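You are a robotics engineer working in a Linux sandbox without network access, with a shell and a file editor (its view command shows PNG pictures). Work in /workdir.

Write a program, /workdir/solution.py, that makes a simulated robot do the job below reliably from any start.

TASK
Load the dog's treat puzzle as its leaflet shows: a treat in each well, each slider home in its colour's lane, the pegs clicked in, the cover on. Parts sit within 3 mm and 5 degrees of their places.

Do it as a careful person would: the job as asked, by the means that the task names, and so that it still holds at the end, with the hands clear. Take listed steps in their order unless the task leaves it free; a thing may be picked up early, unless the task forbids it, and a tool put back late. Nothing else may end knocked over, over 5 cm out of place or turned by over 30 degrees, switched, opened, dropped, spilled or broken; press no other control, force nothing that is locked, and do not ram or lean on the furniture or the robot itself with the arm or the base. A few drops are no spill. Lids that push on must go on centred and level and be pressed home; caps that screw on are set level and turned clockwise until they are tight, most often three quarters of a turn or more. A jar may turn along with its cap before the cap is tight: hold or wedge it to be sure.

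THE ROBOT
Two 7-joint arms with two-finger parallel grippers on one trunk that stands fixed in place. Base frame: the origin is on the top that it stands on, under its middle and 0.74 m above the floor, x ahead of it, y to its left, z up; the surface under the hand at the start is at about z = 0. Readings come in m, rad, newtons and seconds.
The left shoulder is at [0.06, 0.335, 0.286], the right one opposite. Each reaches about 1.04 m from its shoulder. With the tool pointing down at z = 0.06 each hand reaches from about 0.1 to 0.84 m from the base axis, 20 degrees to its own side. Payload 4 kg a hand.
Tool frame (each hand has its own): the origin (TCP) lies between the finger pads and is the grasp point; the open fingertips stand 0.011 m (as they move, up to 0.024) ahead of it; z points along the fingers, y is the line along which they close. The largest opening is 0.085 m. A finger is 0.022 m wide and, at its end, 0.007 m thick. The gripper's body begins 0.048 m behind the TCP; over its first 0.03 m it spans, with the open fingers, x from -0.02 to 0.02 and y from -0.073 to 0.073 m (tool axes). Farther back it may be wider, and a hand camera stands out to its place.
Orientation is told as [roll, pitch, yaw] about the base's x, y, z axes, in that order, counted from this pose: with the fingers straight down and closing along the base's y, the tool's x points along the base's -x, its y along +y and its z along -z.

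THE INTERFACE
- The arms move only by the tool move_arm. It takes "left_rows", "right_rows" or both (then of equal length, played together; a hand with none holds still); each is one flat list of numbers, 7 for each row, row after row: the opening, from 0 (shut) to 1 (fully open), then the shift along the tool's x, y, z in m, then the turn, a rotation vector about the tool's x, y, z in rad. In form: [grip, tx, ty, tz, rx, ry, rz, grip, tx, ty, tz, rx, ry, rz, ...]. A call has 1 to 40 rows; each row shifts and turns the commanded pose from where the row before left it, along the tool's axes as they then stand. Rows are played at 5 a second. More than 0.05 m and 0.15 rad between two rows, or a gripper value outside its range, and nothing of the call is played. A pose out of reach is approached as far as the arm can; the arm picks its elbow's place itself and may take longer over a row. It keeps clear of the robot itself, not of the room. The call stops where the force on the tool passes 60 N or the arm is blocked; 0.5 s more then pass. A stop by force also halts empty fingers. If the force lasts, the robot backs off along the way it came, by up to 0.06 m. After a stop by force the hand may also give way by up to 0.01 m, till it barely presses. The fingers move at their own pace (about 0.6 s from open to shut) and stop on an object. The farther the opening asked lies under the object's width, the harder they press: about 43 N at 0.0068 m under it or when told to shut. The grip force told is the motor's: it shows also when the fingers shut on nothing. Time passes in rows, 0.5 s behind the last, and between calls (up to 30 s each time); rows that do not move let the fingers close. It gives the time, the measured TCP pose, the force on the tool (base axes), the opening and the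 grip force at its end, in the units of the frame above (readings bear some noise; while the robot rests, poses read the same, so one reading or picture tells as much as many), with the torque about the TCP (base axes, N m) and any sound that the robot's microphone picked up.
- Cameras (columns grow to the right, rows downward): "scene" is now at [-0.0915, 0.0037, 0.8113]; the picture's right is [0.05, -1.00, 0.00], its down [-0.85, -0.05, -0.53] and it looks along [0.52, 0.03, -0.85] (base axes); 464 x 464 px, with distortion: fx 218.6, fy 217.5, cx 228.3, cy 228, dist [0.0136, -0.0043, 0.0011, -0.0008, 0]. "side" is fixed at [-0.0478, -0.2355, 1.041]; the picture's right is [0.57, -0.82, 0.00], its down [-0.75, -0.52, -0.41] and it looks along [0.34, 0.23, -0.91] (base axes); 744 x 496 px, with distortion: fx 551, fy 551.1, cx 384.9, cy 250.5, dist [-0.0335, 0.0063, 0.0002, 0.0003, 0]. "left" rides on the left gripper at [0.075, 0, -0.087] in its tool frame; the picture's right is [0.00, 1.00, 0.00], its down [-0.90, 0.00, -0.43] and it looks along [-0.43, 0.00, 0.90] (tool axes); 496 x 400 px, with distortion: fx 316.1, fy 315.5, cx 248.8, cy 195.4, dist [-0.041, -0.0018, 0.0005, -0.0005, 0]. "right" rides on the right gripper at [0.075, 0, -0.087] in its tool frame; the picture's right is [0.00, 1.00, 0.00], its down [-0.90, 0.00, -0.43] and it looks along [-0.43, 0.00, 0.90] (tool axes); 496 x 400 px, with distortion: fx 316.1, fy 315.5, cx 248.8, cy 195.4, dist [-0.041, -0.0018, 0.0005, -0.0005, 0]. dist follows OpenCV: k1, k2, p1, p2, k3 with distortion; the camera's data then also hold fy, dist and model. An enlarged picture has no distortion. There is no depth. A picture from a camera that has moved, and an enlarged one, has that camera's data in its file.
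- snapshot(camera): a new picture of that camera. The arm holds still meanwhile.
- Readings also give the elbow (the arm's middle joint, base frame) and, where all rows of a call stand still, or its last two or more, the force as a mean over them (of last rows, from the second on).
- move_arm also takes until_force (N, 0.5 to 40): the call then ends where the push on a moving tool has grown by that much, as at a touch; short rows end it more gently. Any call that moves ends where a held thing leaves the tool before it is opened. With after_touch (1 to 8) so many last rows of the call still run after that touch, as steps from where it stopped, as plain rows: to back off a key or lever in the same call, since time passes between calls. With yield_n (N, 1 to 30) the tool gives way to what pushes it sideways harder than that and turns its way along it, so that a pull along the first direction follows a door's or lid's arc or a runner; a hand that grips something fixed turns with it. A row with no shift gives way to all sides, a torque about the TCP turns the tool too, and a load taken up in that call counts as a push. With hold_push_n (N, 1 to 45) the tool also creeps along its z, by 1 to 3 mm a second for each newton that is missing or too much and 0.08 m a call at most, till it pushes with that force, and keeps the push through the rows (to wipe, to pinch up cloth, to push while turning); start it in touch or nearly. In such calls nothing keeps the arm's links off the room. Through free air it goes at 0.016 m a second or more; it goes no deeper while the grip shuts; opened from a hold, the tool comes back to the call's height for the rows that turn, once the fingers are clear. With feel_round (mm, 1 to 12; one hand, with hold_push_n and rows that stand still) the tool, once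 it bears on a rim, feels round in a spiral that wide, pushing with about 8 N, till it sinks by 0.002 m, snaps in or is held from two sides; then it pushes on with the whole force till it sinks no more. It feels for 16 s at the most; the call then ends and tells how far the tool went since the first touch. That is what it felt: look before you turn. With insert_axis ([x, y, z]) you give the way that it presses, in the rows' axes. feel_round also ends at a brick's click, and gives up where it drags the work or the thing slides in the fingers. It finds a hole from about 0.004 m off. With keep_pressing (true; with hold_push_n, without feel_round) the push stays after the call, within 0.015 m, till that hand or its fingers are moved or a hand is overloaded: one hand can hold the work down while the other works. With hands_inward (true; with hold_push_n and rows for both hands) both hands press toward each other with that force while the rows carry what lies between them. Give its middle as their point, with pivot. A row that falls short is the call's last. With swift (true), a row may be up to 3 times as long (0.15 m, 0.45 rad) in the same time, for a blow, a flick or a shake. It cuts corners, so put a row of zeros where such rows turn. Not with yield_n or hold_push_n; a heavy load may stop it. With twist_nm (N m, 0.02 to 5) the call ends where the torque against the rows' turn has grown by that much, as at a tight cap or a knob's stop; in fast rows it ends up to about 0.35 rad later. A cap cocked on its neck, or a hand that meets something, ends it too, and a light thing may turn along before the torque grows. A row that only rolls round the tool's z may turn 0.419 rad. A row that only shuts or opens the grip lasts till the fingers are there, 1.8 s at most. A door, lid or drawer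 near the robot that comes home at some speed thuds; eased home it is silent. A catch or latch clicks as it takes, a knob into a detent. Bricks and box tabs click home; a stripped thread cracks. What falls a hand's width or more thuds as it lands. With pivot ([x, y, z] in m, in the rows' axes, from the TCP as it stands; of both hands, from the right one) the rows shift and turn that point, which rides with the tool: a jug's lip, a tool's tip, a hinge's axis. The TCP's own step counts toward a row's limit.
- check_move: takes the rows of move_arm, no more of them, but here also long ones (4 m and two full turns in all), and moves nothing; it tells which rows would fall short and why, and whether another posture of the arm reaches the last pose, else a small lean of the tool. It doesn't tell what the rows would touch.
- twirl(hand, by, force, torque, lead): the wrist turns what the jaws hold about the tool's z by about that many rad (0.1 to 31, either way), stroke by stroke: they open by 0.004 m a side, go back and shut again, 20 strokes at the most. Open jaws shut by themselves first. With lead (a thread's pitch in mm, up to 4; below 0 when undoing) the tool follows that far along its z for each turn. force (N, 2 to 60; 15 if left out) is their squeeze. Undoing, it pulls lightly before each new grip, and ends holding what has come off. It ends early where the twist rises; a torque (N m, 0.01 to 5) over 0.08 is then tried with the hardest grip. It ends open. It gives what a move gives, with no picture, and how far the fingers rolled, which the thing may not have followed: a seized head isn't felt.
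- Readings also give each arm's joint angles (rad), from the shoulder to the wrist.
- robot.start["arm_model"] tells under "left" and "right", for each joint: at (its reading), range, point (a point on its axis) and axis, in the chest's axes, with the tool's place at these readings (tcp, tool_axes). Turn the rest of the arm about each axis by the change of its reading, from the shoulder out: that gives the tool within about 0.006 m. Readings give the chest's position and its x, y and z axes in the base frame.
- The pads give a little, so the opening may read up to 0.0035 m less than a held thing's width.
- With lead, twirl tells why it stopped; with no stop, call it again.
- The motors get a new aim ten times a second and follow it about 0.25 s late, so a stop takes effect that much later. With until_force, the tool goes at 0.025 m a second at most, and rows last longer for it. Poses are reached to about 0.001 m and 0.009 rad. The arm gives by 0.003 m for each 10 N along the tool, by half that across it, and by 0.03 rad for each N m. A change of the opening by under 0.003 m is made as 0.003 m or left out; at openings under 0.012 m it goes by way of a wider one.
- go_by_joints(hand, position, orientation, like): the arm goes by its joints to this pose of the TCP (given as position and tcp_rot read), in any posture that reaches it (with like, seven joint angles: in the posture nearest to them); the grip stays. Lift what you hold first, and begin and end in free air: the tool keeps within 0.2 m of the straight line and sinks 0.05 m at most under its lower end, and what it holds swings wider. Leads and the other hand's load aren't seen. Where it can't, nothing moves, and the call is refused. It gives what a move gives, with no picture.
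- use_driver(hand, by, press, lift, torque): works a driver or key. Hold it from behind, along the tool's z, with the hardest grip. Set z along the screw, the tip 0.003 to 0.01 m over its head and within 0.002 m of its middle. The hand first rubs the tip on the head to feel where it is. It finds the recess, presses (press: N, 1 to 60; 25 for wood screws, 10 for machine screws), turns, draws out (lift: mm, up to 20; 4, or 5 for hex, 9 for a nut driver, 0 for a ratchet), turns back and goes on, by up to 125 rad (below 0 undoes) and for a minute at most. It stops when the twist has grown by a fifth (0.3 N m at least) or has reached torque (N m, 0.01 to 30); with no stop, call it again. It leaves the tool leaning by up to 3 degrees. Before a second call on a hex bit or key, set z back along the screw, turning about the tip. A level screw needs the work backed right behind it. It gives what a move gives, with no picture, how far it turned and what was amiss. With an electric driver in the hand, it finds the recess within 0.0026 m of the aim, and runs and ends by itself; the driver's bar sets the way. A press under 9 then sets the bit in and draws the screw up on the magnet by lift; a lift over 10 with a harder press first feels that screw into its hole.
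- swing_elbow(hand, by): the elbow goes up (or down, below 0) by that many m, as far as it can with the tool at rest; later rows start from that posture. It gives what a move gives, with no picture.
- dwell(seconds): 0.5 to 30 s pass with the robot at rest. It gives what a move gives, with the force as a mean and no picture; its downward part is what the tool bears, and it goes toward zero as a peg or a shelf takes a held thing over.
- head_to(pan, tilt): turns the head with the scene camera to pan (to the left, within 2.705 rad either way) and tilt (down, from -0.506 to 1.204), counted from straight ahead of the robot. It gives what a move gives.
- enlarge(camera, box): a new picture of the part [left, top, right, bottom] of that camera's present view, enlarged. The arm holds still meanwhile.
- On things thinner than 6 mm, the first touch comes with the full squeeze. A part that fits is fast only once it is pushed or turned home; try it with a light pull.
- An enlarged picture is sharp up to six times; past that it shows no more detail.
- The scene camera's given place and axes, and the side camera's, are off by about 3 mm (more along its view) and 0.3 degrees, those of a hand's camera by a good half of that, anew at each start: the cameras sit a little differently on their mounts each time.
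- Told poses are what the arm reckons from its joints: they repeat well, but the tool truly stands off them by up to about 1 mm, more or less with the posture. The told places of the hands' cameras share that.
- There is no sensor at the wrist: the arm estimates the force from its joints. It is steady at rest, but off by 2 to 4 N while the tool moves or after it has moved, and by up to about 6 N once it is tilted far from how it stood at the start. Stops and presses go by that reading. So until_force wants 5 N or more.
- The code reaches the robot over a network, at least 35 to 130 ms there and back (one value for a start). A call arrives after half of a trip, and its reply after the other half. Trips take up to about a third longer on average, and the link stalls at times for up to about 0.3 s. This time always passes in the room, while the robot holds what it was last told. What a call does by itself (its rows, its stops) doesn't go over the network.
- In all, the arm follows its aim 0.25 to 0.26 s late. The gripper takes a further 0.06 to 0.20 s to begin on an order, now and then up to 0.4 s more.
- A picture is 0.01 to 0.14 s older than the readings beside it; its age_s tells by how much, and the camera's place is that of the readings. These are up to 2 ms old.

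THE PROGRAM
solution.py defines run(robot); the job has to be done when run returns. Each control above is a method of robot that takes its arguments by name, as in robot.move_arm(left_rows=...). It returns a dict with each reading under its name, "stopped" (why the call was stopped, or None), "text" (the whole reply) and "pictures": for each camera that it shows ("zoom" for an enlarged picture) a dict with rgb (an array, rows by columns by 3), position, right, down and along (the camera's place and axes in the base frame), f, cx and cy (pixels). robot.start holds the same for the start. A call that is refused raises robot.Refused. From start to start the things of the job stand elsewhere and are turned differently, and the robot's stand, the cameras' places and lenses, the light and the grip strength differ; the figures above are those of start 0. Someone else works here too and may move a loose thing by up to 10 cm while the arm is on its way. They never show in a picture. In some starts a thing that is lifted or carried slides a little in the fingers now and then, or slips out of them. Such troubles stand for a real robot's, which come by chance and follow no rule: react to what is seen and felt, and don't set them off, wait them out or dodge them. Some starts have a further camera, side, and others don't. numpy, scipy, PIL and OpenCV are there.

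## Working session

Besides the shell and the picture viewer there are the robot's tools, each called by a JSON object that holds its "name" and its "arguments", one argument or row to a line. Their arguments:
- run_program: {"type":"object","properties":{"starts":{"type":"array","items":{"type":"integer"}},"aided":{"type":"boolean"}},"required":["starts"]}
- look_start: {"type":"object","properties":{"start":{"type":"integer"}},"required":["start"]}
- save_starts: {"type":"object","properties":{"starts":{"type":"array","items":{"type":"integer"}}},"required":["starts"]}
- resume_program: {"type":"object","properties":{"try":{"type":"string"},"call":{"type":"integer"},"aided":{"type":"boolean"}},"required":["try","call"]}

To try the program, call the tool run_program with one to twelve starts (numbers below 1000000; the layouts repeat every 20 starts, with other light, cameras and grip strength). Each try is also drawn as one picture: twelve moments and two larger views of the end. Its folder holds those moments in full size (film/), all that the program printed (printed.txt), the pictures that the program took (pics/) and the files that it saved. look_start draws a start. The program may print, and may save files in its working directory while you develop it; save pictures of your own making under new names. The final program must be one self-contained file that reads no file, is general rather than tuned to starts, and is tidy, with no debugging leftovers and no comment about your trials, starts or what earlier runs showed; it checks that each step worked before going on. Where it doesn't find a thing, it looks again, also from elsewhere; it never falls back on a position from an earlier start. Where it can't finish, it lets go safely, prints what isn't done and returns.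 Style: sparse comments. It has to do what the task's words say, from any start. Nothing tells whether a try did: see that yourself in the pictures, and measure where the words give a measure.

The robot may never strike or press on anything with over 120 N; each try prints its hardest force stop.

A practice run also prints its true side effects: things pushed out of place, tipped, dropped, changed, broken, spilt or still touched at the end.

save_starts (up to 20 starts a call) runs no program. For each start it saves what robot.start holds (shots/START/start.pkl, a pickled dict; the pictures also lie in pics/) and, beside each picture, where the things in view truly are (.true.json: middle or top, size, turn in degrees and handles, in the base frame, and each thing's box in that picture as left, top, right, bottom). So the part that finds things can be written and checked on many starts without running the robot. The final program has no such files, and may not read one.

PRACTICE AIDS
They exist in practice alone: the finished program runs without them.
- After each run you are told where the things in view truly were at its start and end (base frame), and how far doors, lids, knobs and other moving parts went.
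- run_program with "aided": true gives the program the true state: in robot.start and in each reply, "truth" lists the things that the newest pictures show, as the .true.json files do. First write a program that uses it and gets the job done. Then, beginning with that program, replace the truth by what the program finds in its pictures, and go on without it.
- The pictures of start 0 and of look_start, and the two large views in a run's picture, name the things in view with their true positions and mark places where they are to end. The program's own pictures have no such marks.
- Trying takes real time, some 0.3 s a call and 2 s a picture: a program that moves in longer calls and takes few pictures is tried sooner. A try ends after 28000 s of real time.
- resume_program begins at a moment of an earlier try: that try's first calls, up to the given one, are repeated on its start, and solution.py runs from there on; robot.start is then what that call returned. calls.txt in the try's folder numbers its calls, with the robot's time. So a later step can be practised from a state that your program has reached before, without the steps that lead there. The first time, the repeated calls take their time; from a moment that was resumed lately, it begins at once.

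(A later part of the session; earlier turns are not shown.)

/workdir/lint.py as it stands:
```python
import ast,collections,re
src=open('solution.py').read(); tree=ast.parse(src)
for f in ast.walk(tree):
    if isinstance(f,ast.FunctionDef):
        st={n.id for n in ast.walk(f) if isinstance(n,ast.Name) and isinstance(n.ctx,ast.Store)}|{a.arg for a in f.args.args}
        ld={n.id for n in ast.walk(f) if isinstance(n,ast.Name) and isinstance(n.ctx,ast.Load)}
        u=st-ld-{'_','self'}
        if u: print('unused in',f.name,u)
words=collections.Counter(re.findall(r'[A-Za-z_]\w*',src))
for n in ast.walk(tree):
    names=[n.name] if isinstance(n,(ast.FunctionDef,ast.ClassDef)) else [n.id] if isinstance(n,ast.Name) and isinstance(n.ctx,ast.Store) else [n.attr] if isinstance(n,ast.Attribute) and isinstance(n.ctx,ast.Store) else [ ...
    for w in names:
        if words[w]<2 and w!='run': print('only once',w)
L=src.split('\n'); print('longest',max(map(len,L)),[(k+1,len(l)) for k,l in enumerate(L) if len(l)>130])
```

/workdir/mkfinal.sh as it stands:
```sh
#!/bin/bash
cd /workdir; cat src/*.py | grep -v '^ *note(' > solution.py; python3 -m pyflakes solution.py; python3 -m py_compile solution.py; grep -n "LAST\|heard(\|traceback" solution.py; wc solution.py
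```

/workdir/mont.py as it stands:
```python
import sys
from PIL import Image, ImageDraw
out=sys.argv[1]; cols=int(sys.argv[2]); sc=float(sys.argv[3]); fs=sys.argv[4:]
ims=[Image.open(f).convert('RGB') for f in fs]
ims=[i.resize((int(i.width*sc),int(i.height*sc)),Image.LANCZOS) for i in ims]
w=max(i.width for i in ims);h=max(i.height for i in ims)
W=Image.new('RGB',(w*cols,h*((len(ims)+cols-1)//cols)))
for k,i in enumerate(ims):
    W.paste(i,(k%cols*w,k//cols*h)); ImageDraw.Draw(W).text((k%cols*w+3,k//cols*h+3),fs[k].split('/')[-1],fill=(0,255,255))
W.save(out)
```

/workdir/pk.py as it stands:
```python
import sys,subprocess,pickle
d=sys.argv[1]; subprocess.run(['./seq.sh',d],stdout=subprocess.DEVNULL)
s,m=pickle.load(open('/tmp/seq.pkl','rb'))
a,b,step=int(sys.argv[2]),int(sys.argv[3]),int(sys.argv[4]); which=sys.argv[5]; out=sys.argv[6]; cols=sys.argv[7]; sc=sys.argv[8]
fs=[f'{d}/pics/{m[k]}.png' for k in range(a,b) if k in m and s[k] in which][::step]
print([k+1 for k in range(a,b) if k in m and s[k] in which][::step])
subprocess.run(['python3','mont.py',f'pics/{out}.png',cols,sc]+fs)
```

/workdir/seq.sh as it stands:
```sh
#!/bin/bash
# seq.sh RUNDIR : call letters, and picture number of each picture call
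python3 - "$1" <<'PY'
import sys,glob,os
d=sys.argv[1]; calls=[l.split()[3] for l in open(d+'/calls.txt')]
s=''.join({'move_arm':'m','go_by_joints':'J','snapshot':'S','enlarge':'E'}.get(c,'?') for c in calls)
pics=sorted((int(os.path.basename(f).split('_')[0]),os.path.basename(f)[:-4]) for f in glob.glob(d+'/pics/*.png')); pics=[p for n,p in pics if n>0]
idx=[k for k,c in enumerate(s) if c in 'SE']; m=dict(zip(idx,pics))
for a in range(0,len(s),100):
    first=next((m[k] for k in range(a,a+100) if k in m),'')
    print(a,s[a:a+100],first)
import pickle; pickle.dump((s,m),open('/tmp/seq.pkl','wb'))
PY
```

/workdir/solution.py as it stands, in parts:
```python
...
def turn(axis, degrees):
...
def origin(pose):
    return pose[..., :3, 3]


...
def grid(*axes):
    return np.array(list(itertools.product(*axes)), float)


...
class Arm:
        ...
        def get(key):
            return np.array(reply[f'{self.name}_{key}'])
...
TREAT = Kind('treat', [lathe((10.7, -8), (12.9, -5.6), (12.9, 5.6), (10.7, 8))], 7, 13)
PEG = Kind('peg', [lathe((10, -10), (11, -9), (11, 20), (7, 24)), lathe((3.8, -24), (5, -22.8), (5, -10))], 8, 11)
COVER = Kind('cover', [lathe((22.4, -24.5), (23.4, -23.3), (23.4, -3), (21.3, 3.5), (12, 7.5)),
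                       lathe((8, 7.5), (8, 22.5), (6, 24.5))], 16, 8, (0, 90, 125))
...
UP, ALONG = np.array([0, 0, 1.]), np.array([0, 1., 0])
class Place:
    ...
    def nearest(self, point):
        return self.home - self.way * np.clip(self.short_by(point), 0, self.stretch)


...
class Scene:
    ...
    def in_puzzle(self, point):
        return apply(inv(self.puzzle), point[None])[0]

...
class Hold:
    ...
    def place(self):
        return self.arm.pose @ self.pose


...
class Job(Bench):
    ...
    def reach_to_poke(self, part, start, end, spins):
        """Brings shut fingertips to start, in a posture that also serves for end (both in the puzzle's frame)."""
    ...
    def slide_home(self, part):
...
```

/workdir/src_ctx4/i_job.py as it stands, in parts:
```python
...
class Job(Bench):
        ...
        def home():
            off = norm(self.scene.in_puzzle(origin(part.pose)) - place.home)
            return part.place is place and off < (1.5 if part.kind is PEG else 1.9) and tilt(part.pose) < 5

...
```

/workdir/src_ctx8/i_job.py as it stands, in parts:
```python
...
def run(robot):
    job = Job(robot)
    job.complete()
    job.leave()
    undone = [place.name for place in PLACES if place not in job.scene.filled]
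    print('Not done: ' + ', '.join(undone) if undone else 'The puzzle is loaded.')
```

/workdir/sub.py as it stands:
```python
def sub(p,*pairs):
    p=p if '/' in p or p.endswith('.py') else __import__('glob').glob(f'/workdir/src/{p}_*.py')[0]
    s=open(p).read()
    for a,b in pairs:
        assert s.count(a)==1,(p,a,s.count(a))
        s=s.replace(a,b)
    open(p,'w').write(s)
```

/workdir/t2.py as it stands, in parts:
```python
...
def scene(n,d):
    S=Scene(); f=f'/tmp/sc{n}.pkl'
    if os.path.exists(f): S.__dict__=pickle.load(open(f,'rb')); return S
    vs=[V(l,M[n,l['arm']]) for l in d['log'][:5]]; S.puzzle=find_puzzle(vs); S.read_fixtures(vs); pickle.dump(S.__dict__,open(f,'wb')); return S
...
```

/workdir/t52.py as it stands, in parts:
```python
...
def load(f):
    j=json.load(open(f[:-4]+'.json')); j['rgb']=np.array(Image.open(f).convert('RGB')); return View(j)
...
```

View /workdir/pics/m1.png

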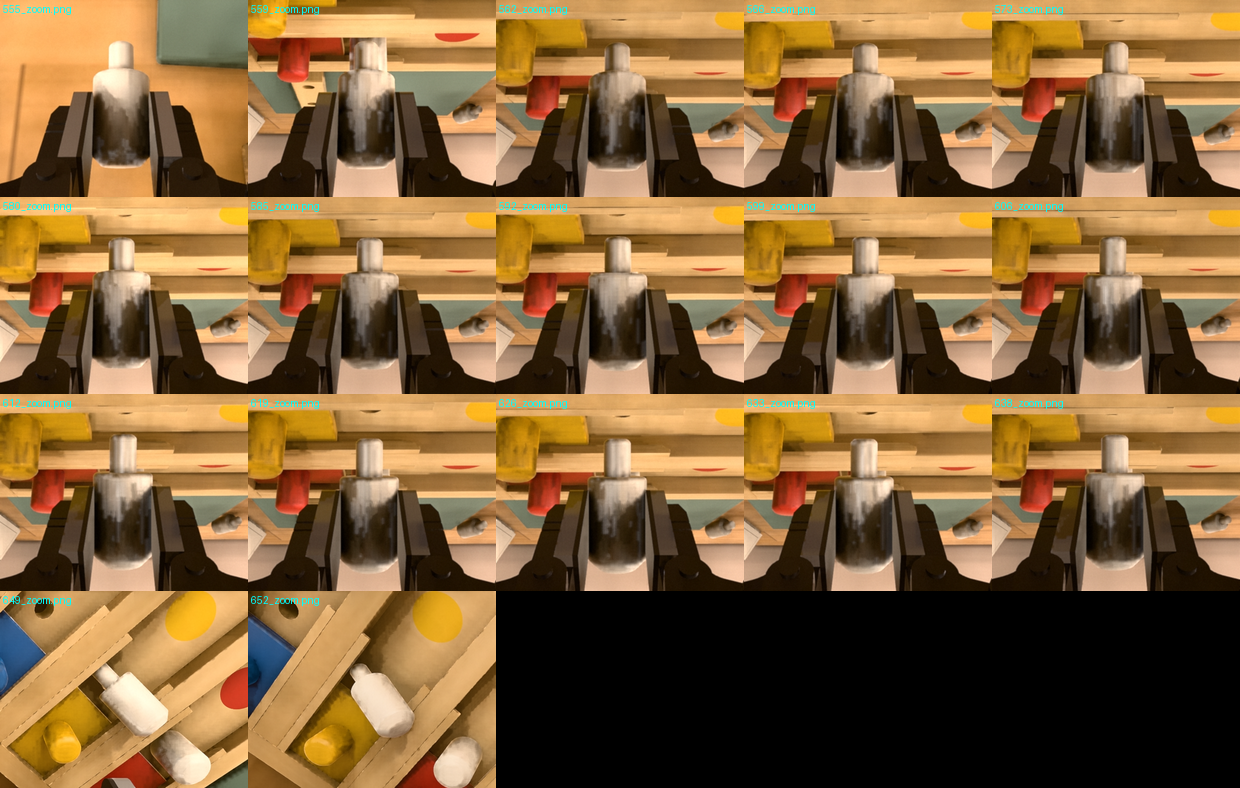

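View /workdir/pics/m2.png

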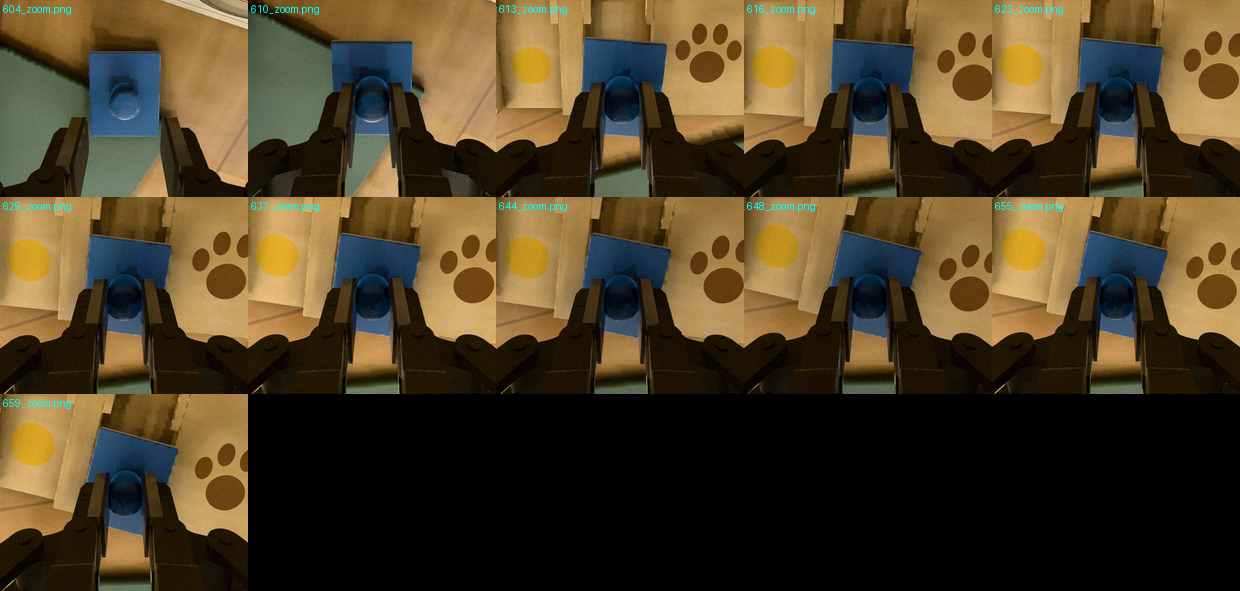

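```bash
cd /workdir && cat > /tmp/e1.py <<'EOF'
from sub import sub
sub('i',
("""    def slide_home(self, part):
        behind, at = [0, -20, 0.5], self.scene.in_puzzle(origin(part.pose))
        roll, pitch, yaw = grid((0, 8, -8, 15, -15), (0, 12, -12), (90, -90)).T
        arm, end = self.reach_to_poke(part, part.place.nearest(at) + behind - 5 * ALONG, part.place.home + behind + 2 * ALONG,
                                      turn('z', yaw) @ turn('y', pitch) @ turn('x', roll))
""",
"""    def slide_home(self, part, beyond):
        \"\"\"Pushes the knob to just beyond its home. Too far would shove the puzzle and shift the treats.\"\"\"
        behind, at = [0, -20, 0.5], self.scene.in_puzzle(origin(part.pose))
        start, end = part.place.nearest(at) + behind - 5 * ALONG, part.place.home + behind + beyond * ALONG
        roll, pitch, yaw = grid((0, 8, -8, 15, -15), (0, 12, -12), (90, -90)).T
        arm, end = self.reach_to_poke(part, start, end, turn('z', yaw) @ turn('y', pitch) @ turn('x', roll))
"""),
("""        flat = True
        for within in {TREAT: (1.3, 1.6, 1.9, 2.4), PEG: (1.5, 1.5, 1.5)}.get(part.kind, (1.9, 1.9, 2.5)):
""",
"""        flat, limits = True, {TREAT: (1.3, 1.6, 1.9, 2.4), PEG: (1.5, 1.5, 1.5), COVER: (1.9, 1.9, 2.5)}
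        for attempt, within in enumerate(limits.get(part.kind, (1.5, 1.7, 1.9, 2.4))):
"""),
("self.slide_home(part)\n","self.slide_home(part, 0.5 + 0.8 * attempt)\n"))
EOF
PYTHONPATH=. python3 /tmp/e1.py && ./mkfinal.sh 2>/dev/null; python3 lint.py; diff sol_v030.py solution.py; cp solution.py sol_v032.py
```

```text
 1723 10561 87156 solution.py
longest 130 []
1585c1585,1586
<     def slide_home(self, part):
---
>     def slide_home(self, part, beyond):
>         """Pushes the knob to just beyond its home. Too far would shove the puzzle and shift the treats."""
1586a1588
>         start, end = part.place.nearest(at) + behind - 5 * ALONG, part.place.home + behind + beyond * ALONG
1588,1589c1590
<         arm, end = self.reach_to_poke(part, part.place.nearest(at) + behind - 5 * ALONG, part.place.home + behind + 2 * ALONG,
<                                       turn('z', yaw) @ turn('y', pitch) @ turn('x', roll))
---
>         arm, end = self.reach_to_poke(part, start, end, turn('z', yaw) @ turn('y', pitch) @ turn('x', roll))
1661,1662c1662,1663
<         flat = True
<         for within in {TREAT: (1.3, 1.6, 1.9, 2.4), PEG: (1.5, 1.5, 1.5)}.get(part.kind, (1.9, 1.9, 2.5)):
---
>         flat, limits = True, {TREAT: (1.3, 1.6, 1.9, 2.4), PEG: (1.5, 1.5, 1.5), COVER: (1.9, 1.9, 2.5)}
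>         for attempt, within in enumerate(limits.get(part.kind, (1.5, 1.7, 1.9, 2.4))):
1668c1669
<                 self.slide_home(part)
---
>                 self.slide_home(part, 0.5 + 0.8 * attempt)
```

{"name": "run_program", "arguments": {
  "starts": [151,138,139,140,141,143,145,150,154,155]
}}

```text
start 151: the program ran to its end; ended at 1552 s after 799 calls; force stops 0; side effects: none; picture: runs/032_start151/film.png
truly, at the start (base frame, m): treat puzzle middle [0.241, 0.062, 0.019], turned 6.0 degrees; round dog treat middle [0.242, 0.457, 0.013], turned 177.0 degrees; round dog treat middle [0.304, 0.419, 0.018], turned 66.0 degrees; round dog treat middle [0.195, 0.272, 0.018], turned 89.0 degrees; red slider middle [0.418, -0.33, 0.023], turned 29.0 degrees; yellow slider middle [0.393, -0.193, 0.025], turned 114.0 degrees; blue slider middle [0.227, -0.208, 0.025], turned 55.0 degrees; round cover middle [0.258, -0.332, 0.035], turned 111.0 degrees; locking peg middle [0.211, 0.329, 0.021], turned 171.0 degrees; locking peg middle [0.336, 0.226, 0.021], turned -125.0 degrees; locking peg middle [0.377, 0.286, 0.021], turned -67.0 degrees; oil lamp leaflet middle [0.569, -0.2, 0.133], turned -90.0 degrees; slider board middle [0.295, -0.231, 0.005], turned -95.0 degrees; treat puzzle leaflet middle [0.545, 0.331, 0.133], turned -97.0 degrees; treat board middle [0.278, 0.33, 0.012], turned -94.0 degrees
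truly, at the end (base frame, m): treat puzzle middle [0.241, 0.062, 0.019], turned 6.0 degrees; round dog treat middle [0.269, 0.109, 0.015], turned 43.0 degrees; round dog treat middle [0.206, 0.102, 0.015], turned 78.0 degrees; round dog treat middle [0.144, 0.096, 0.015], turned 85.0 degrees; red slider middle [0.144, 0.096, 0.041], turned 6.0 degrees; yellow slider middle [0.206, 0.102, 0.041], turned -174.0 degrees; blue slider middle [0.267, 0.109, 0.041], turned 6.0 degrees; round cover middle [0.332, 0.116, 0.051], turned 96.0 degrees; locking peg middle [0.149, 0.053, 0.036], turned 18.0 degrees; locking peg middle [0.21, 0.059, 0.036], turned 8.0 degrees; locking peg middle [0.272, 0.066, 0.036], turned 174.0 degrees; treat puzzle leaflet middle [0.545, 0.331, 0.133], turned -97.0 degrees; treat board middle [0.278, 0.33, 0.012], turned -94.0 degrees; slider board middle [0.295, -0.231, 0.005], turned -95.0 degrees; oil lamp leaflet middle [0.569, -0.2, 0.133], turned -90.0 degrees
Setback: stopped (left hand): the held thing left the tool; the commanded pose is now the measured one
Setback: the peg slipped out
The puzzle is loaded.

start 138: the program ran to its end; ended at 1300 s after 687 calls; force stops 0; side effects: none; picture: runs/032_start138/film.png
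truly, at the start (base frame, m): treat puzzle middle [0.269, 0.0, 0.019], turned -99.0 degrees; round dog treat middle [0.207, 0.317, 0.018], turned -90.0 degrees; round dog treat middle [0.425, 0.265, 0.013], turned -87.0 degrees; round dog treat middle [0.389, 0.365, 0.018], turned 75.0 degrees; round dog treat middle [0.172, 0.218, 0.018], turned 23.0 degrees; red slider middle [0.387, -0.392, 0.023], turned 174.0 degrees; yellow slider middle [0.24, -0.384, 0.025], turned 153.0 degrees; blue slider middle [0.365, -0.207, 0.025], turned -33.0 degrees; round cover middle [0.37, -0.291, 0.035], turned -88.0 degrees; locking peg middle [0.312, 0.191, 0.021], turned 50.0 degrees; locking peg middle [0.234, 0.188, 0.021], turned -41.0 degrees; locking peg middle [0.291, 0.382, 0.021], turned -129.0 degrees; treat puzzle leaflet middle [0.554, 0.24, 0.133], turned -93.0 degrees; oil lamp leaflet middle [0.569, -0.25, 0.133], turned -90.0 degrees; treat board middle [0.29, 0.287, 0.012], turned -90.0 degrees; slider board middle [0.282, -0.276, 0.005], turned -88.0 degrees
truly, at the end (base frame, m): treat puzzle middle [0.27, 0.0, 0.019], turned -99.0 degrees; round dog treat middle [0.307, -0.038, 0.015], turned 5.0 degrees; round dog treat middle [0.297, -0.102, 0.015], turned 158.0 degrees; round dog treat middle [0.328, 0.084, 0.015], turned -32.0 degrees; round dog treat middle [0.317, 0.023, 0.015], turned -23.0 degrees; red slider middle [0.327, 0.084, 0.041], turned -99.0 degrees; yellow slider middle [0.317, 0.023, 0.041], turned 81.0 degrees; blue slider middle [0.309, -0.038, 0.041], turned -99.0 degrees; round cover middle [0.298, -0.102, 0.051], turned -51.0 degrees; locking peg middle [0.265, -0.031, 0.036], turned 105.0 degrees; locking peg middle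 [0.275, 0.03, 0.036], turned 69.0 degrees; locking peg middle [0.285, 0.091, 0.036], turned 118.0 degrees; slider board middle [0.282, -0.276, 0.005], turned -88.0 degrees; treat board middle [0.29, 0.287, 0.012], turned -90.0 degrees; oil lamp leaflet middle [0.569, -0.25, 0.133], turned -90.0 degrees; treat puzzle leaflet middle [0.554, 0.24, 0.133], turned -93.0 degrees
The puzzle is loaded.

start 139: the program ran to its end; ended at 1255 s after 757 calls; force stops 0; side effects: none; picture: runs/032_start139/film.png
truly, at the start (base frame, m): treat puzzle middle [0.313, 0.055, 0.019], turned -89.0 degrees; round dog treat middle [0.249, 0.363, 0.018], turned -67.0 degrees; round dog treat middle [0.306, 0.26, 0.018], turned 40.0 degrees; round dog treat middle [0.343, 0.379, 0.018], turned -118.0 degrees; round dog treat middle [0.284, 0.42, 0.018], turned -8.0 degrees; red slider middle [0.272, -0.256, 0.025], turned -2.0 degrees; yellow slider middle [0.367, -0.193, 0.025], turned -94.0 degrees; blue slider middle [0.391, -0.298, 0.025], turned -150.0 degrees; round cover middle [0.274, -0.359, 0.032], turned -99.0 degrees; locking peg middle [0.17, 0.209, 0.011], turned -117.0 degrees; locking peg middle [0.178, 0.424, 0.011], turned 156.0 degrees; locking peg middle [0.4, 0.448, 0.013], turned 47.0 degrees; treat puzzle leaflet middle [0.56, 0.286, 0.133], turned -92.0 degrees; oil lamp leaflet middle [0.569, -0.2, 0.133], turned -90.0 degrees; treat board middle [0.312, 0.331, 0.012], turned -94.0 degrees; slider board middle [0.308, -0.239, 0.005], turned -94.0 degrees
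truly, at the end (base frame, m): treat puzzle middle [0.313, 0.056, 0.019], turned -89.0 degrees; round dog treat middle [0.356, 0.025, 0.015], turned -17.0 degrees; round dog treat middle [0.356, 0.15, 0.015], turned -23.0 degrees; round dog treat middle [0.357, -0.04, 0.015], turned -132.0 degrees; round dog treat middle [0.357, 0.086, 0.015], turned -26.0 degrees; red slider middle [0.357, 0.149, 0.041], turned 90.0 degrees; yellow slider middle [0.357, 0.087, 0.041], turned -89.0 degrees; blue slider middle [0.356, 0.025, 0.041], turned -90.0 degrees; round cover middle [0.358, -0.04, 0.051], turned 86.0 degrees; locking peg middle [0.314, 0.087, 0.036], turned 37.0 degrees; locking peg middle [0.314, 0.025, 0.036], turned 103.0 degrees; locking peg middle [0.313, 0.149, 0.036], turned -84.0 degrees; treat board middle [0.312, 0.331, 0.012], turned -94.0 degrees; slider board middle [0.308, -0.239, 0.005], turned -94.0 degrees; treat puzzle leaflet middle [0.56, 0.286, 0.133], turned -92.0 degrees; oil lamp leaflet middle [0.569, -0.2, 0.133], turned -90.0 degrees
The puzzle is loaded.

start 140: the program ran to its end; ended at 1421 s after 796 calls; force stops 0; side effects: none; picture: runs/032_start140/film.png
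truly, at the start (base frame, m): treat puzzle middle [0.255, -0.007, 0.019], turned -173.0 degrees; round dog treat middle [0.165, 0.202, 0.011], turned 143.0 degrees; round dog treat middle [0.208, 0.397, 0.008], turned 21.0 degrees; round dog treat middle [0.367, 0.163, 0.013], turned 6.0 degrees; round dog treat middle [0.284, 0.385, 0.018], turned 30.0 degrees; red slider middle [0.278, -0.35, 0.025], turned 2.0 degrees; yellow slider middle [0.282, -0.239, 0.025], turned 84.0 degrees; blue slider middle [0.167, -0.283, 0.023], turned -4.0 degrees; round cover middle [0.407, -0.369, 0.031], turned 86.0 degrees; locking peg middle [0.251, 0.181, 0.021], turned 168.0 degrees; locking peg middle [0.292, 0.296, 0.021], turned -8.0 degrees; locking peg middle [0.413, 0.358, 0.019], turned 29.0 degrees; oil lamp leaflet middle [0.569, -0.25, 0.133], turned -90.0 degrees; treat puzzle leaflet middle [0.554, 0.256, 0.133], turned -90.0 degrees; slider board middle [0.3, -0.251, 0.005], turned -96.0 degrees; treat board middle [0.292, 0.282, 0.012], turned -85.0 degrees
truly, at the end (base frame, m): treat puzzle middle [0.256, -0.008, 0.019], turned -173.0 degrees; round dog treat middle [0.291, -0.047, 0.015], turned 8.0 degrees; round dog treat middle [0.166, -0.062, 0.015], turned -55.0 degrees; round dog treat middle [0.23, -0.055, 0.015], turned -75.0 degrees; round dog treat middle [0.353, -0.04, 0.015], turned -69.0 degrees; red slider middle [0.353, -0.041, 0.041], turned 7.0 degrees; yellow slider middle [0.291, -0.048, 0.041], turned -173.0 degrees; blue slider middle [0.229, -0.056, 0.041], turned 7.0 degrees; round cover middle [0.165, -0.062, 0.051], turned -107.0 degrees; locking peg middle [0.348, 0.002, 0.036], turned 168.0 degrees; locking peg middle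 [0.225, -0.012, 0.036], turned -66.0 degrees; locking peg middle [0.287, -0.005, 0.036], turned -5.0 degrees; treat board middle [0.293, 0.281, 0.012], turned -85.0 degrees; slider board middle [0.3, -0.251, 0.005], turned -96.0 degrees; oil lamp leaflet middle [0.569, -0.25, 0.133], turned -90.0 degrees; treat puzzle leaflet middle [0.554, 0.256, 0.133], turned -90.0 degrees
Setback: the peg is not where it was
The puzzle is loaded.

start 141: the program ran to its end; ended at 1459 s after 785 calls; force stops 0; side effects: none; picture: runs/032_start141/film.png
truly, at the start (base frame, m): treat puzzle middle [0.302, -0.048, 0.019], turned 33.0 degrees; round dog treat middle [0.302, 0.156, 0.018], turned -12.0 degrees; round dog treat middle [0.479, 0.183, 0.011], turned -12.0 degrees; round dog treat middle [0.212, 0.164, 0.008], turned 13.0 degrees; round dog treat middle [0.451, 0.33, 0.018], turned -37.0 degrees; red slider middle [0.408, -0.412, 0.025], turned 58.0 degrees; yellow slider middle [0.214, -0.443, 0.021], turned -2.0 degrees; blue slider middle [0.232, -0.315, 0.025], turned 102.0 degrees; round cover middle [0.33, -0.314, 0.035], turned -57.0 degrees; locking peg middle [0.383, 0.351, 0.011], turned 103.0 degrees; locking peg middle [0.332, 0.213, 0.021], turned -170.0 degrees; locking peg middle [0.437, 0.19, 0.021], turned -28.0 degrees; oil lamp leaflet middle [0.619, -0.3, 0.133], turned -90.0 degrees; treat puzzle leaflet middle [0.616, 0.183, 0.133], turned -89.0 degrees; slider board middle [0.335, -0.348, 0.005], turned -79.0 degrees; treat board middle [0.345, 0.225, 0.012], turned -90.0 degrees
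truly, at the end (base frame, m): treat puzzle middle [0.302, -0.048, 0.019], turned 33.0 degrees; round dog treat middle [0.2, -0.061, 0.015], turned -11.0 degrees; round dog treat middle [0.358, 0.04, 0.015], turned -29.0 degrees; round dog treat middle [0.304, 0.006, 0.015], turned 49.0 degrees; round dog treat middle [0.252, -0.028, 0.015], turned 171.0 degrees; red slider middle [0.199, -0.061, 0.041], turned 33.0 degrees; yellow slider middle [0.252, -0.027, 0.041], turned 33.0 degrees; blue slider middle [0.304, 0.007, 0.041], turned 33.0 degrees; round cover middle [0.359, 0.041, 0.051], turned -14.0 degrees; locking peg middle [0.275, -0.064, 0.036], turned -91.0 degrees; locking peg middle [0.223, -0.098, 0.036], turned -68.0 degrees; locking peg middle [0.327, -0.031, 0.036], turned -174.0 degrees; slider board middle [0.335, -0.348, 0.005], turned -79.0 degrees; treat board middle [0.345, 0.224, 0.012], turned -90.0 degrees; oil lamp leaflet middle [0.619, -0.3, 0.133], turned -90.0 degrees
Setback: stopped (left hand): the held thing left the tool; the commanded pose is now the measured one
Setback: the peg is not where it was
The puzzle is loaded.

start 143: the program ran to its end; ended at 1203 s after 672 calls; force stops 0; side effects: none; picture: runs/032_start143/film.png
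truly, at the start (base frame, m): treat puzzle middle [0.318, 0.046, 0.019], turned 174.0 degrees; round dog treat middle [0.33, 0.416, 0.018], turned 12.0 degrees; round dog treat middle [0.21, 0.216, 0.013], turned 92.0 degrees; round dog treat middle [0.408, 0.202, 0.008], turned -75.0 degrees; round dog treat middle [0.247, 0.324, 0.018], turned -5.0 degrees; red slider middle [0.224, -0.254, 0.025], turned 86.0 degrees; yellow slider middle [0.359, -0.353, 0.023], turned 81.0 degrees; blue slider middle [0.458, -0.293, 0.021], turned 154.0 degrees; round cover middle [0.324, -0.152, 0.035], turned 174.0 degrees; locking peg middle [0.204, 0.383, 0.011], turned 158.0 degrees; locking peg middle [0.371, 0.188, 0.011], turned 139.0 degrees; locking peg middle [0.48, 0.298, 0.013], turned 46.0 degrees; oil lamp leaflet middle [0.619, -0.2, 0.133], turned -90.0 degrees; treat board middle [0.345, 0.325, 0.012], turned -90.0 degrees; treat puzzle leaflet middle [0.617, 0.305, 0.133], turned -90.0 degrees; slider board middle [0.332, -0.229, 0.005], turned -102.0 degrees
truly, at the end (base frame, m): treat puzzle middle [0.318, 0.046, 0.019], turned 174.0 degrees; round dog treat middle [0.344, 0.0, 0.015], turned -117.0 degrees; round dog treat middle [0.218, 0.013, 0.015], turned 150.0 degrees; round dog treat middle [0.282, 0.007, 0.015], turned 113.0 degrees; round dog treat middle [0.406, -0.006, 0.015], turned -46.0 degrees; red slider middle [0.406, -0.008, 0.041], turned 174.0 degrees; yellow slider middle [0.344, -0.001, 0.041], turned 174.0 degrees; blue slider middle [0.282, 0.006, 0.041], turned 174.0 degrees; round cover middle [0.217, 0.012, 0.051], turned -130.0 degrees; locking peg middle [0.287, 0.049, 0.036], turned 72.0 degrees; locking peg middle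 [0.41, 0.036, 0.036], turned 39.0 degrees; locking peg middle [0.348, 0.043, 0.036], turned 152.0 degrees; treat board middle [0.345, 0.325, 0.012], turned -90.0 degrees; slider board middle [0.332, -0.229, 0.005], turned -102.0 degrees; treat puzzle leaflet middle [0.617, 0.305, 0.133], turned -90.0 degrees
The puzzle is loaded.

start 145: the program ran to its end; ended at 1906 s after 1114 calls; force stops 0; side effects: none; picture: runs/032_start145/film.png
truly, at the start (base frame, m): treat puzzle middle [0.309, -0.004, 0.019], turned 15.0 degrees; round dog treat middle [0.456, 0.382, 0.018], turned -145.0 degrees; round dog treat middle [0.32, 0.255, 0.018], turned 112.0 degrees; round dog treat middle [0.456, 0.267, 0.018], turned -17.0 degrees; round dog treat middle [0.341, 0.359, 0.018], turned 66.0 degrees; red slider middle [0.311, -0.231, 0.025], turned 158.0 degrees; yellow slider middle [0.208, -0.344, 0.022], turned -32.0 degrees; blue slider middle [0.364, -0.398, 0.022], turned 104.0 degrees; round cover middle [0.208, -0.268, 0.03], turned -74.0 degrees; locking peg middle [0.288, 0.389, 0.021], turned 178.0 degrees; locking peg middle [0.454, 0.317, 0.021], turned -16.0 degrees; locking peg middle [0.281, 0.311, 0.021], turned 179.0 degrees; oil lamp leaflet middle [0.619, -0.25, 0.133], turned -90.0 degrees; treat puzzle leaflet middle [0.595, 0.216, 0.133], turned -89.0 degrees; treat board middle [0.357, 0.275, 0.012], turned -91.0 degrees; slider board middle [0.345, -0.275, 0.005], turned -90.0 degrees
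truly, at the end (base frame, m): treat puzzle middle [0.309, -0.004, 0.019], turned 15.0 degrees; round dog treat middle [0.268, 0.03, 0.015], turned 87.0 degrees; round dog treat middle [0.208, 0.014, 0.015], turned -139.0 degrees; round dog treat middle [0.39, 0.063, 0.015], turned -5.0 degrees; round dog treat middle [0.328, 0.046, 0.015], turned -43.0 degrees; red slider middle [0.208, 0.015, 0.041], turned -165.0 degrees; yellow slider middle [0.268, 0.031, 0.041], turned -165.0 degrees; blue slider middle [0.328, 0.047, 0.041], turned -165.0 degrees; round cover middle [0.39, 0.062, 0.051], turned -58.0 degrees; locking peg middle [0.219, -0.027, 0.036], turned 22.0 degrees; locking peg middle [0.339, 0.005, 0.036], turned -3.0 degrees; locking peg middle [0.279, -0.011, 0.036], turned -91.0 degrees; slider board middle [0.345, -0.275, 0.005], turned -90.0 degrees; treat board middle [0.357, 0.275, 0.012], turned -91.0 degrees; oil lamp leaflet middle [0.619, -0.25, 0.133], turned -90.0 degrees
Setback: the peg does not go in
Setback: the peg does not go in
Setback: the peg does not go in
The puzzle is loaded.

start 150: the program ran to its end; ended at 1132 s after 646 calls; force stops 0; side effects: none; picture: runs/032_start150/film.png
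truly, at the start (base frame, m): treat puzzle middle [0.249, -0.142, 0.019], turned 28.0 degrees; round dog treat middle [0.407, 0.204, 0.018], turned -20.0 degrees; round dog treat middle [0.172, 0.189, 0.013], turned 26.0 degrees; round dog treat middle [0.215, 0.142, 0.018], turned -16.0 degrees; round dog treat middle [0.317, 0.062, 0.018], turned -28.0 degrees; red slider middle [0.219, -0.538, 0.025], turned -100.0 degrees; yellow slider middle [0.312, -0.344, 0.025], turned 88.0 degrees; blue slider middle [0.22, -0.398, 0.025], turned -24.0 degrees; round cover middle [0.33, -0.541, 0.035], turned 47.0 degrees; locking peg middle [0.275, 0.245, 0.021], turned 132.0 degrees; locking peg middle [0.321, 0.136, 0.021], turned 166.0 degrees; locking peg middle [0.441, 0.129, 0.011], turned -1.0 degrees; treat puzzle leaflet middle [0.55, 0.108, 0.133], turned -90.0 degrees; treat board middle [0.301, 0.149, 0.012], turned -90.0 degrees; oil lamp leaflet middle [0.569, -0.4, 0.133], turned -90.0 degrees; slider board middle [0.253, -0.456, 0.005], turned -82.0 degrees
truly, at the end (base frame, m): treat puzzle middle [0.249, -0.142, 0.019], turned 28.0 degrees; round dog treat middle [0.256, -0.088, 0.015], turned -16.0 degrees; round dog treat middle [0.313, -0.059, 0.015], turned -13.0 degrees; round dog treat middle [0.201, -0.118, 0.015], turned -25.0 degrees; round dog treat middle [0.146, -0.147, 0.015], turned -79.0 degrees; red slider middle [0.147, -0.147, 0.041], turned 28.0 degrees; yellow slider middle [0.2, -0.117, 0.041], turned -152.0 degrees; blue slider middle [0.256, -0.089, 0.041], turned 28.0 degrees; round cover middle [0.312, -0.058, 0.051], turned 176.0 degrees; locking peg middle [0.166, -0.185, 0.036], turned 7.0 degrees; locking peg middle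 [0.276, -0.127, 0.036], turned 23.0 degrees; locking peg middle [0.221, -0.156, 0.036], turned 165.0 degrees; slider board middle [0.253, -0.456, 0.005], turned -82.0 degrees; oil lamp leaflet middle [0.569, -0.4, 0.133], turned -90.0 degrees; treat board middle [0.301, 0.149, 0.012], turned -90.0 degrees; treat puzzle leaflet middle [0.55, 0.108, 0.133], turned -90.0 degrees
The puzzle is loaded.

start 154: the program ran to its end; ended at 1182 s after 690 calls; force stops 0; side effects: none; picture: runs/032_start154/film.png
truly, at the start (base frame, m): treat puzzle middle [0.304, -0.143, 0.019], turned 92.0 degrees; round dog treat middle [0.223, 0.178, 0.018], turned 4.0 degrees; round dog treat middle [0.223, 0.128, 0.018], turned 172.0 degrees; round dog treat middle [0.244, 0.241, 0.008], turned 103.0 degrees; round dog treat middle [0.343, 0.043, 0.018], turned -68.0 degrees; red slider middle [0.336, -0.413, 0.025], turned -75.0 degrees; yellow slider middle [0.476, -0.492, 0.022], turned -179.0 degrees; blue slider middle [0.228, -0.475, 0.025], turned 5.0 degrees; round cover middle [0.455, -0.401, 0.031], turned -36.0 degrees; locking peg middle [0.363, 0.136, 0.021], turned 63.0 degrees; locking peg middle [0.43, 0.108, 0.021], turned -110.0 degrees; locking peg middle [0.465, 0.239, 0.011], turned 28.0 degrees; treat puzzle leaflet middle [0.595, 0.075, 0.133], turned -90.0 degrees; oil lamp leaflet middle [0.619, -0.4, 0.133], turned -90.0 degrees; treat board middle [0.337, 0.121, 0.012], turned -88.0 degrees; slider board middle [0.334, -0.473, 0.005], turned -76.0 degrees
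truly, at the end (base frame, m): treat puzzle middle [0.304, -0.143, 0.019], turned 92.0 degrees; round dog treat middle [0.259, -0.113, 0.015], turned 64.0 degrees; round dog treat middle [0.261, -0.175, 0.015], turned 162.0 degrees; round dog treat middle [0.257, -0.048, 0.015], turned 69.0 degrees; round dog treat middle [0.264, -0.238, 0.015], turned -130.0 degrees; red slider middle [0.262, -0.237, 0.041], turned -88.0 degrees; yellow slider middle [0.26, -0.176, 0.041], turned -88.0 degrees; blue slider middle [0.258, -0.114, 0.041], turned 92.0 degrees; round cover middle [0.257, -0.048, 0.051], turned 34.0 degrees; locking peg middle [0.306, -0.236, 0.036], turned 111.0 degrees; locking peg middle [0.302, -0.112, 0.036], turned 106.0 degrees; locking peg middle [0.304, -0.174, 0.036], turned 58.0 degrees; slider board middle [0.334, -0.473, 0.005], turned -76.0 degrees; oil lamp leaflet middle [0.619, -0.4, 0.133], turned -90.0 degrees; treat board middle [0.334, 0.121, 0.012], turned -88.0 degrees
Setback: the left hand falls short
The puzzle is loaded.

start 155: the program ran to its end; ended at 1129 s after 682 calls; force stops 0; side effects: none; picture: runs/032_start155/film.png
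truly, at the start (base frame, m): treat puzzle middle [0.315, -0.005, 0.019], turned -24.0 degrees; round dog treat middle [0.358, 0.295, 0.018], turned 120.0 degrees; round dog treat middle [0.449, 0.397, 0.013], turned 74.0 degrees; round dog treat middle [0.26, 0.186, 0.018], turned 122.0 degrees; round dog treat middle [0.353, 0.238, 0.018], turned 84.0 degrees; red slider middle [0.316, -0.3, 0.025], turned 23.0 degrees; yellow slider middle [0.215, -0.247, 0.022], turned -159.0 degrees; blue slider middle [0.463, -0.363, 0.023], turned 107.0 degrees; round cover middle [0.465, -0.243, 0.035], turned 56.0 degrees; locking peg middle [0.231, 0.376, 0.021], turned -93.0 degrees; locking peg middle [0.465, 0.252, 0.019], turned -21.0 degrees; locking peg middle [0.305, 0.379, 0.021], turned -17.0 degrees; treat puzzle leaflet middle [0.605, 0.231, 0.133], turned -92.0 degrees; treat board middle [0.339, 0.277, 0.012], turned -89.0 degrees; slider board middle [0.343, -0.28, 0.005], turned -98.0 degrees; oil lamp leaflet middle [0.619, -0.25, 0.133], turned -90.0 degrees
truly, at the end (base frame, m): treat puzzle middle [0.315, -0.005, 0.019], turned -24.0 degrees; round dog treat middle [0.305, 0.047, 0.015], turned 77.0 degrees; round dog treat middle [0.421, -0.005, 0.015], turned -120.0 degrees; round dog treat middle [0.361, 0.022, 0.015], turned -164.0 degrees; round dog treat middle [0.248, 0.073, 0.015], turned 70.0 degrees; red slider middle [0.248, 0.074, 0.041], turned 156.0 degrees; yellow slider middle [0.305, 0.048, 0.041], turned 156.0 degrees; blue slider middle [0.362, 0.023, 0.041], turned 156.0 degrees; round cover middle [0.42, -0.005, 0.051], turned 82.0 degrees; locking peg middle [0.287, 0.008, 0.036], turned -36.0 degrees; locking peg middle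 [0.344, -0.017, 0.036], turned -17.0 degrees; locking peg middle [0.231, 0.034, 0.036], turned -87.0 degrees; slider board middle [0.343, -0.28, 0.005], turned -98.0 degrees; treat board middle [0.339, 0.277, 0.012], turned -89.0 degrees; oil lamp leaflet middle [0.619, -0.25, 0.133], turned -90.0 degrees; treat puzzle leaflet middle [0.605, 0.231, 0.133], turned -92.0 degrees
The puzzle is loaded.
```

```bash
cd /workdir && cmp solution.py sol_v032.py && cmp solution.py runs/032_start145/solution.py && echo same
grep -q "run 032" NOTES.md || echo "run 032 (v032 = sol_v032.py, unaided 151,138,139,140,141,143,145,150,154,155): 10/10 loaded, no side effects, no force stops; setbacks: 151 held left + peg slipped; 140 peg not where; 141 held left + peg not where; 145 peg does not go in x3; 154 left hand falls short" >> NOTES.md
cat > chk_more.py <<'EOF'
D={
151:((241,62,6),[(269,109),(206,102),(144,96),(332,116)],[(144,96,6),(206,102,-174),(267,109,6)],(332,116),[(149,53),(210,59),(272,66)]),
138:((270,0,-99),[(307,-38),(297,-102),(328,84),(317,23)],[(327,84,-99),(317,23,81),(309,-38,-99)],(298,-102),[(265,-31),(275,30),(285,91)]),
139:((313,56,-89),[(356,25),(356,150),(357,-40),(357,86)],[(357,149,90),(357,87,-89),(356,25,-90)],(358,-40),[(314,87),(314,25),(313,149)]),
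140:((256,-8,-173),[(291,-47),(166,-62),(230,-55),(353,-40)],[(353,-41,7),(291,-48,-173),(229,-56,7)],(165,-62),[(348,2),(225,-12),(287,-5)]),
141:((302,-48,33),[(200,-61),(358,40),(304,6),(252,-28)],[(199,-61,33),(252,-27,33),(304,7,33)],(359,41),[(275,-64),(223,-98),(327,-31)]),
143:((318,46,174),[(344,0),(218,13),(282,7),(406,-6)],[(406,-8,174),(344,-1,174),(282,6,174)],(217,12),[(287,49),(410,36),(348,43)]),
145:((309,-4,15),[(268,30),(208,14),(390,63),(328,46)],[(208,15,-165),(268,31,-165),(328,47,-165)],(390,62),[(219,-27),(339,5),(279,-11)]),
150:((249,-142,28),[(256,-88),(313,-59),(201,-118),(146,-147)],[(147,-147,28),(200,-117,-152),(256,-89,28)],(312,-58),[(166,-185),(276,-127),(221,-156)]),
154:((304,-143,92),[(259,-113),(261,-175),(257,-48),(264,-238)],[(262,-237,-88),(260,-176,-88),(258,-114,92)],(257,-48),[(306,-236),(302,-112),(304,-174)]),
155:((315,-5,-24),[(305,47),(421,-5),(361,22),(248,73)],[(248,74,156),(305,48,156),(362,23,156)],(420,-5),[(287,8),(344,-17),(231,34)]),
}
EOF
python3 chk.py; echo "(151: fourth treat not in the truth list; its entry above is a stand-in)"; ./seq.sh runs/032_start145; ./seq.sh runs/032_start151; ./seq.sh runs/032_start154
```

```text
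same
151 treats [0.5 0.3 1.6 0.2] sliders [0.5 0.3 0.4] [0, 0, 0] pegs [0.3 0.6 0.1] cover 0.2
138 treats [0.7 0.6 0.8 0.5] sliders [0.6 0.6 1.2] [0, 0, 0] pegs [0.3 0.1 0.4] cover 0.5
139 treats [0.7 1.4 1.3 0.9] sliders [0.9 0.5 1.3] [-1, 0, -1] pegs [0.2 0.3 0.3] cover 0.4
140 treats [0.7 0.9 0.3 0.7] sliders [0.3 0.6 1.5] [0, 0, 0] pegs [0.2 0.4 0. ] cover 0.3
141 treats [0.8 0.2 0.6 0.9] sliders [1.  1.2 1.6] [0, 0, 0] pegs [0.1 0.4 0.4] cover 0.6
143 treats [0.7 0.2 0.9 0.5] sliders [1.6 0.8 0.3] [0, 0, 0] pegs [0.3 0.5 0.4] cover 0.9
145 treats [0.6 0.4 0.3 0.7] sliders [0.5 0.6 0.8] [0, 0, 0] pegs [0.  0.2 0.4] cover 1.1
150 treats [0.1 0.3 1.  0.8] sliders [1.  1.2 0.6] [0, 0, 0] pegs [0.2 0.1 0.5] cover 0.8
154 treats [1.3 0.4 0.4 0.4] sliders [1.  1.2 1.2] [0, 0, 0] pegs [0.1 0.  0. ] cover 0.4
155 treats [0.5 0.4 0.5 0.4] sliders [1.1 0.6 1.3] [0, 0, 0] pegs [0.3 0.3 0.5] cover 0.6
(151: fourth treat not in the truth list; its entry above is a stand-in)
0 mmJJJJSJSJJSJSJSJSJSJSJSJJSJSJSJSJEJEJEJEJEJEJEJEJEJEJEJEJJEJJEJEJEJEJEJEJEJJEJEJEJEJEJEJEJEJEJEJEJE 009_right
100 JEJEJEJEmJEmmmmmEJESmESmmmmmmmJESJESmJSmmmmJESJESmJEmmmmmEJESmESmmmmmJESJESmJSmmmmmJESJESmJEmmmmmEJE 130_zoom
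200 SmESmmmmmmmJESJESmJSmmmmJESJESmJJJEmmmmmEJESmESmmmJJESJESmJSmmmmJESJESmJEmmmmmEJESmESmmmmJJESJESmJSm 238_left
300 mmmmJJESJESmJEmmmmmEJJESmESmmmmmmmJJESJESmJSmmmmmJJESJESmJJEmmmmmEJESmESmmmmJESJESmJSmmmmJJESJESJESJ 350_zoom
400 ESmJJJEmmmmmEJJESmESmmmmESmmESmmmmESmmmESmmmmmJESJESmJSmmmmmJJESJESmJJJEmmmmmEJmmmmJJJEJEJEmJJEmmmmm 448_zoom
500 EJJJJESmESmmESmmESmmmmmESmmmESmmmmESmmmmESmmmmmESmmmESmmmmESmmmESmmmESmmmmmESmmmmESmmmmmJJJJJmmmmmmJ 552_zoom
600 JJSJSmJJSJSJSJJEJEJEJJEJEJEJEJEJEJESJESmJJEmmmmmEJJJESmESmmmESmmmmESmmmmESmmmmmESmmmESmmmESmmmmmESmm 658_right
700 mmmESmmmESmmmmmESmmmmESmmmESmmmmESmmmmmJJJJmmmmmJJJJSJSmJJSJSJSJJEJEJEJJEJJEJEJEJEJEJESJESmJJEmmmmmE 761_zoom
800 JJJJESmESmmmmmESmmmmmESmmmmmESmmmESmmmmmESmmmmmESmmmESmmmmESmmmmmESmmmmmESmmmESmmmESmmmESmmmJJJJJmmm 865_zoom
900 mmJJJSJSmJJSJSJSJJEJEJEJJEJEJEJEJEJEJESJESmJJEmmmmmEJJJESmESmmmmJJESJESmJSmmmmmmJJESJESmJEmmmmmEJmmm 970_right
1000 mmJEJEJEmJJJEmmmmmEJJESmESmmmmmESmmESmmmESmmmmESmmmmmmJJESJESmJSmmmmmmJEmmmmmEJJESmESmmmmJESJESmJSmm 1070_zoom
1100 mmmmJESJESJ 1173_zoom
0 mmJJJJSJSJJSJSJSJSJSJSJSJJSJSJSJSJEJEJEJEJEJEJEJEJEJEJEJEJJEJEJEJEJEJEJEJEJEJEJEJEJEJEJEJEJEJEJEJEJE 009_right
100 mJJJEmmmmmEJESmESmmmmmmJJJESJESmJJJSmmmJJJESJESmJEmmmmmEJESmESmmmmmmJESJESmJSmmmmJESJESmJJJEmmmmmEJJ 133_zoom
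200 mmmmJJJEJEJEmJJJEmmmmmEJESmESmmmJJESJESmJSmmmmJESJESmJEmmmmmEJJJJmJJJSJSmJJSJSJSJJEJEJEJEJEJEJEJEJEJ 245_zoom
300 EJEJEJJEJEJEJEJEJEJEJEJEJEJJEJJEJJEJEJEJJEJEJEJJEJEJEmJEmmmmmEJJESmESmmmmmmJJESJESmJSmmmmJESJESmJJEm 344_zoom
400 mmmmEJJESmESmmmmmmmJESJESmJSmmmmJJESJESmJJEmmmmmEJESmESmmmmJESJESmJSmmmmJJESJESmJEmmmmmmmEJESmESmmmm 454_zoom
500 JJESJESmJSmmmmmJJESJESJESJESmJJJEmmmmmEJJESmESmmmmmmJJESJESmJSmmmmmmJESJESmJJJEmmmmmEJmmmmJJJEJEJEmJ 555_zoom
600 JEmmmmmEJJJJJESmESmmmmmJESJESmJSmmmmmmmmmJESJESmJJJEmmmmmEJmmmmJJJEJEJEmJJEmmmmmEJmmJJJSJSmJJSJSJSJJ 657_zoom
700 EJEJEJJEJEJEJESJESmJJJEmmmmmmEJJESmESmmmJJESJESmJSmmmmmmJEmmmmmEJESmESmmmmmJESJESmJSmmmmmmJESJESJ 759_zoom
0 mmJJJJSJSJJSJSJSJSJSJSJSJJSJSJSJSJEJEJEJEJEJEJEJEJEJEJEJJEJJEJEJEJEJEJEJEJEJEJEJEJEJEJEJEJEJEJEJEJEJ 009_right
100 EmJEmmmmmEJJESmESmmmJJESJESmJJSmmmJJESJESmJEmmmmmEJESmESmmmmmmJESJESmJSmmmmJESJESmJEmmmmmEJESmESmmmm 127_zoom
200 JJESJESmJSmmmmmJESJESmJEmmmmmEJmmmmmJEJEJEmJEmmmmmEJESmESmmmmmmmJESJESmJSmmmmJESJESmJJEmmmmmmmEJESmE 238_zoom
300 SmmESmmESmmmmmmJESJESmJJSmmmmJJESJESmJEmmmmmmmEJJESmESmmmmmJESJESmJSmmmmmJESJESmJEmmmmmEJESmESmmmmJJ 341_right
400 ESJESmJSmmmmmJESJESmJJESJESmJEmmmmmmEJJESmESmmmmJESJESmJSmmmmmmmmmJESJESmJJEmmmmmEJJmmmmmJEJEJEmJJJE 446_zoom
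500 mmmmmEJJESmESmmmmmmmJESJESmJSmmmmmJJESJESmJEmmmmmmmJJSJSmJJSJSJSJJEJEJEJJEJEJEJESJESmJEmmmmmEJmmmmmJ 555_zoom
600 EJEJEmJJEmmmmmmEJJESmESmmmmmJESJESmJSmmmmmmmmmJJEmmmmmEJJESmESmmmmmJJESJESmJSmmmmmmJESJESJ 653_zoom
```

```bash
cd /workdir && python3 pk.py runs/032_start145 500 590 3 S m1 5 0.5; python3 - <<'EOF'
import subprocess,pickle
subprocess.run(['./seq.sh','runs/032_start145'],stdout=subprocess.DEVNULL)
s,m=pickle.load(open('/tmp/seq.pkl','rb'))
ks=[k for a,b in ((500,512),(648,660),(799,810),(950,962)) for k in range(a,b) if k in m]
print([(k+1,m[k]) for k in ks])
ks=[k for k in ks if s[k]=='S']
sel=[]
for k in ks[1::2]: sel+= [m[k-1],m[k]]
subprocess.run(['python3','mont.py','pics/m1.png','4','0.66']+[f'runs/032_start145/pics/{p}.png' for p in sel])
subprocess.run(['./seq.sh','runs/032_start151'],stdout=subprocess.DEVNULL)
s,m=pickle.load(open('/tmp/seq.pkl','rb'))
print([(k+1,m[k]) for k in range(372,398) if k in m])
EOF
```

```text
[507, 518, 536, 554, 570]
[(501, '552_zoom'), (506, '557_zoom'), (507, '558_left'), (509, '560_zoom'), (510, '561_left'), (649, '705_zoom'), (653, '709_zoom'), (654, '710_left'), (656, '712_zoom'), (657, '713_left'), (800, '860_zoom'), (805, '865_zoom'), (806, '866_left'), (808, '868_zoom'), (809, '869_left'), (952, '1017_zoom'), (956, '1021_zoom'), (957, '1022_left'), (959, '1024_zoom'), (960, '1025_left')]
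[(378, '426_zoom'), (379, '427_left'), (381, '429_zoom'), (382, '430_left'), (385, '434_left'), (391, '440_zoom'), (392, '441_left'), (394, '443_zoom'), (395, '444_left')]
```

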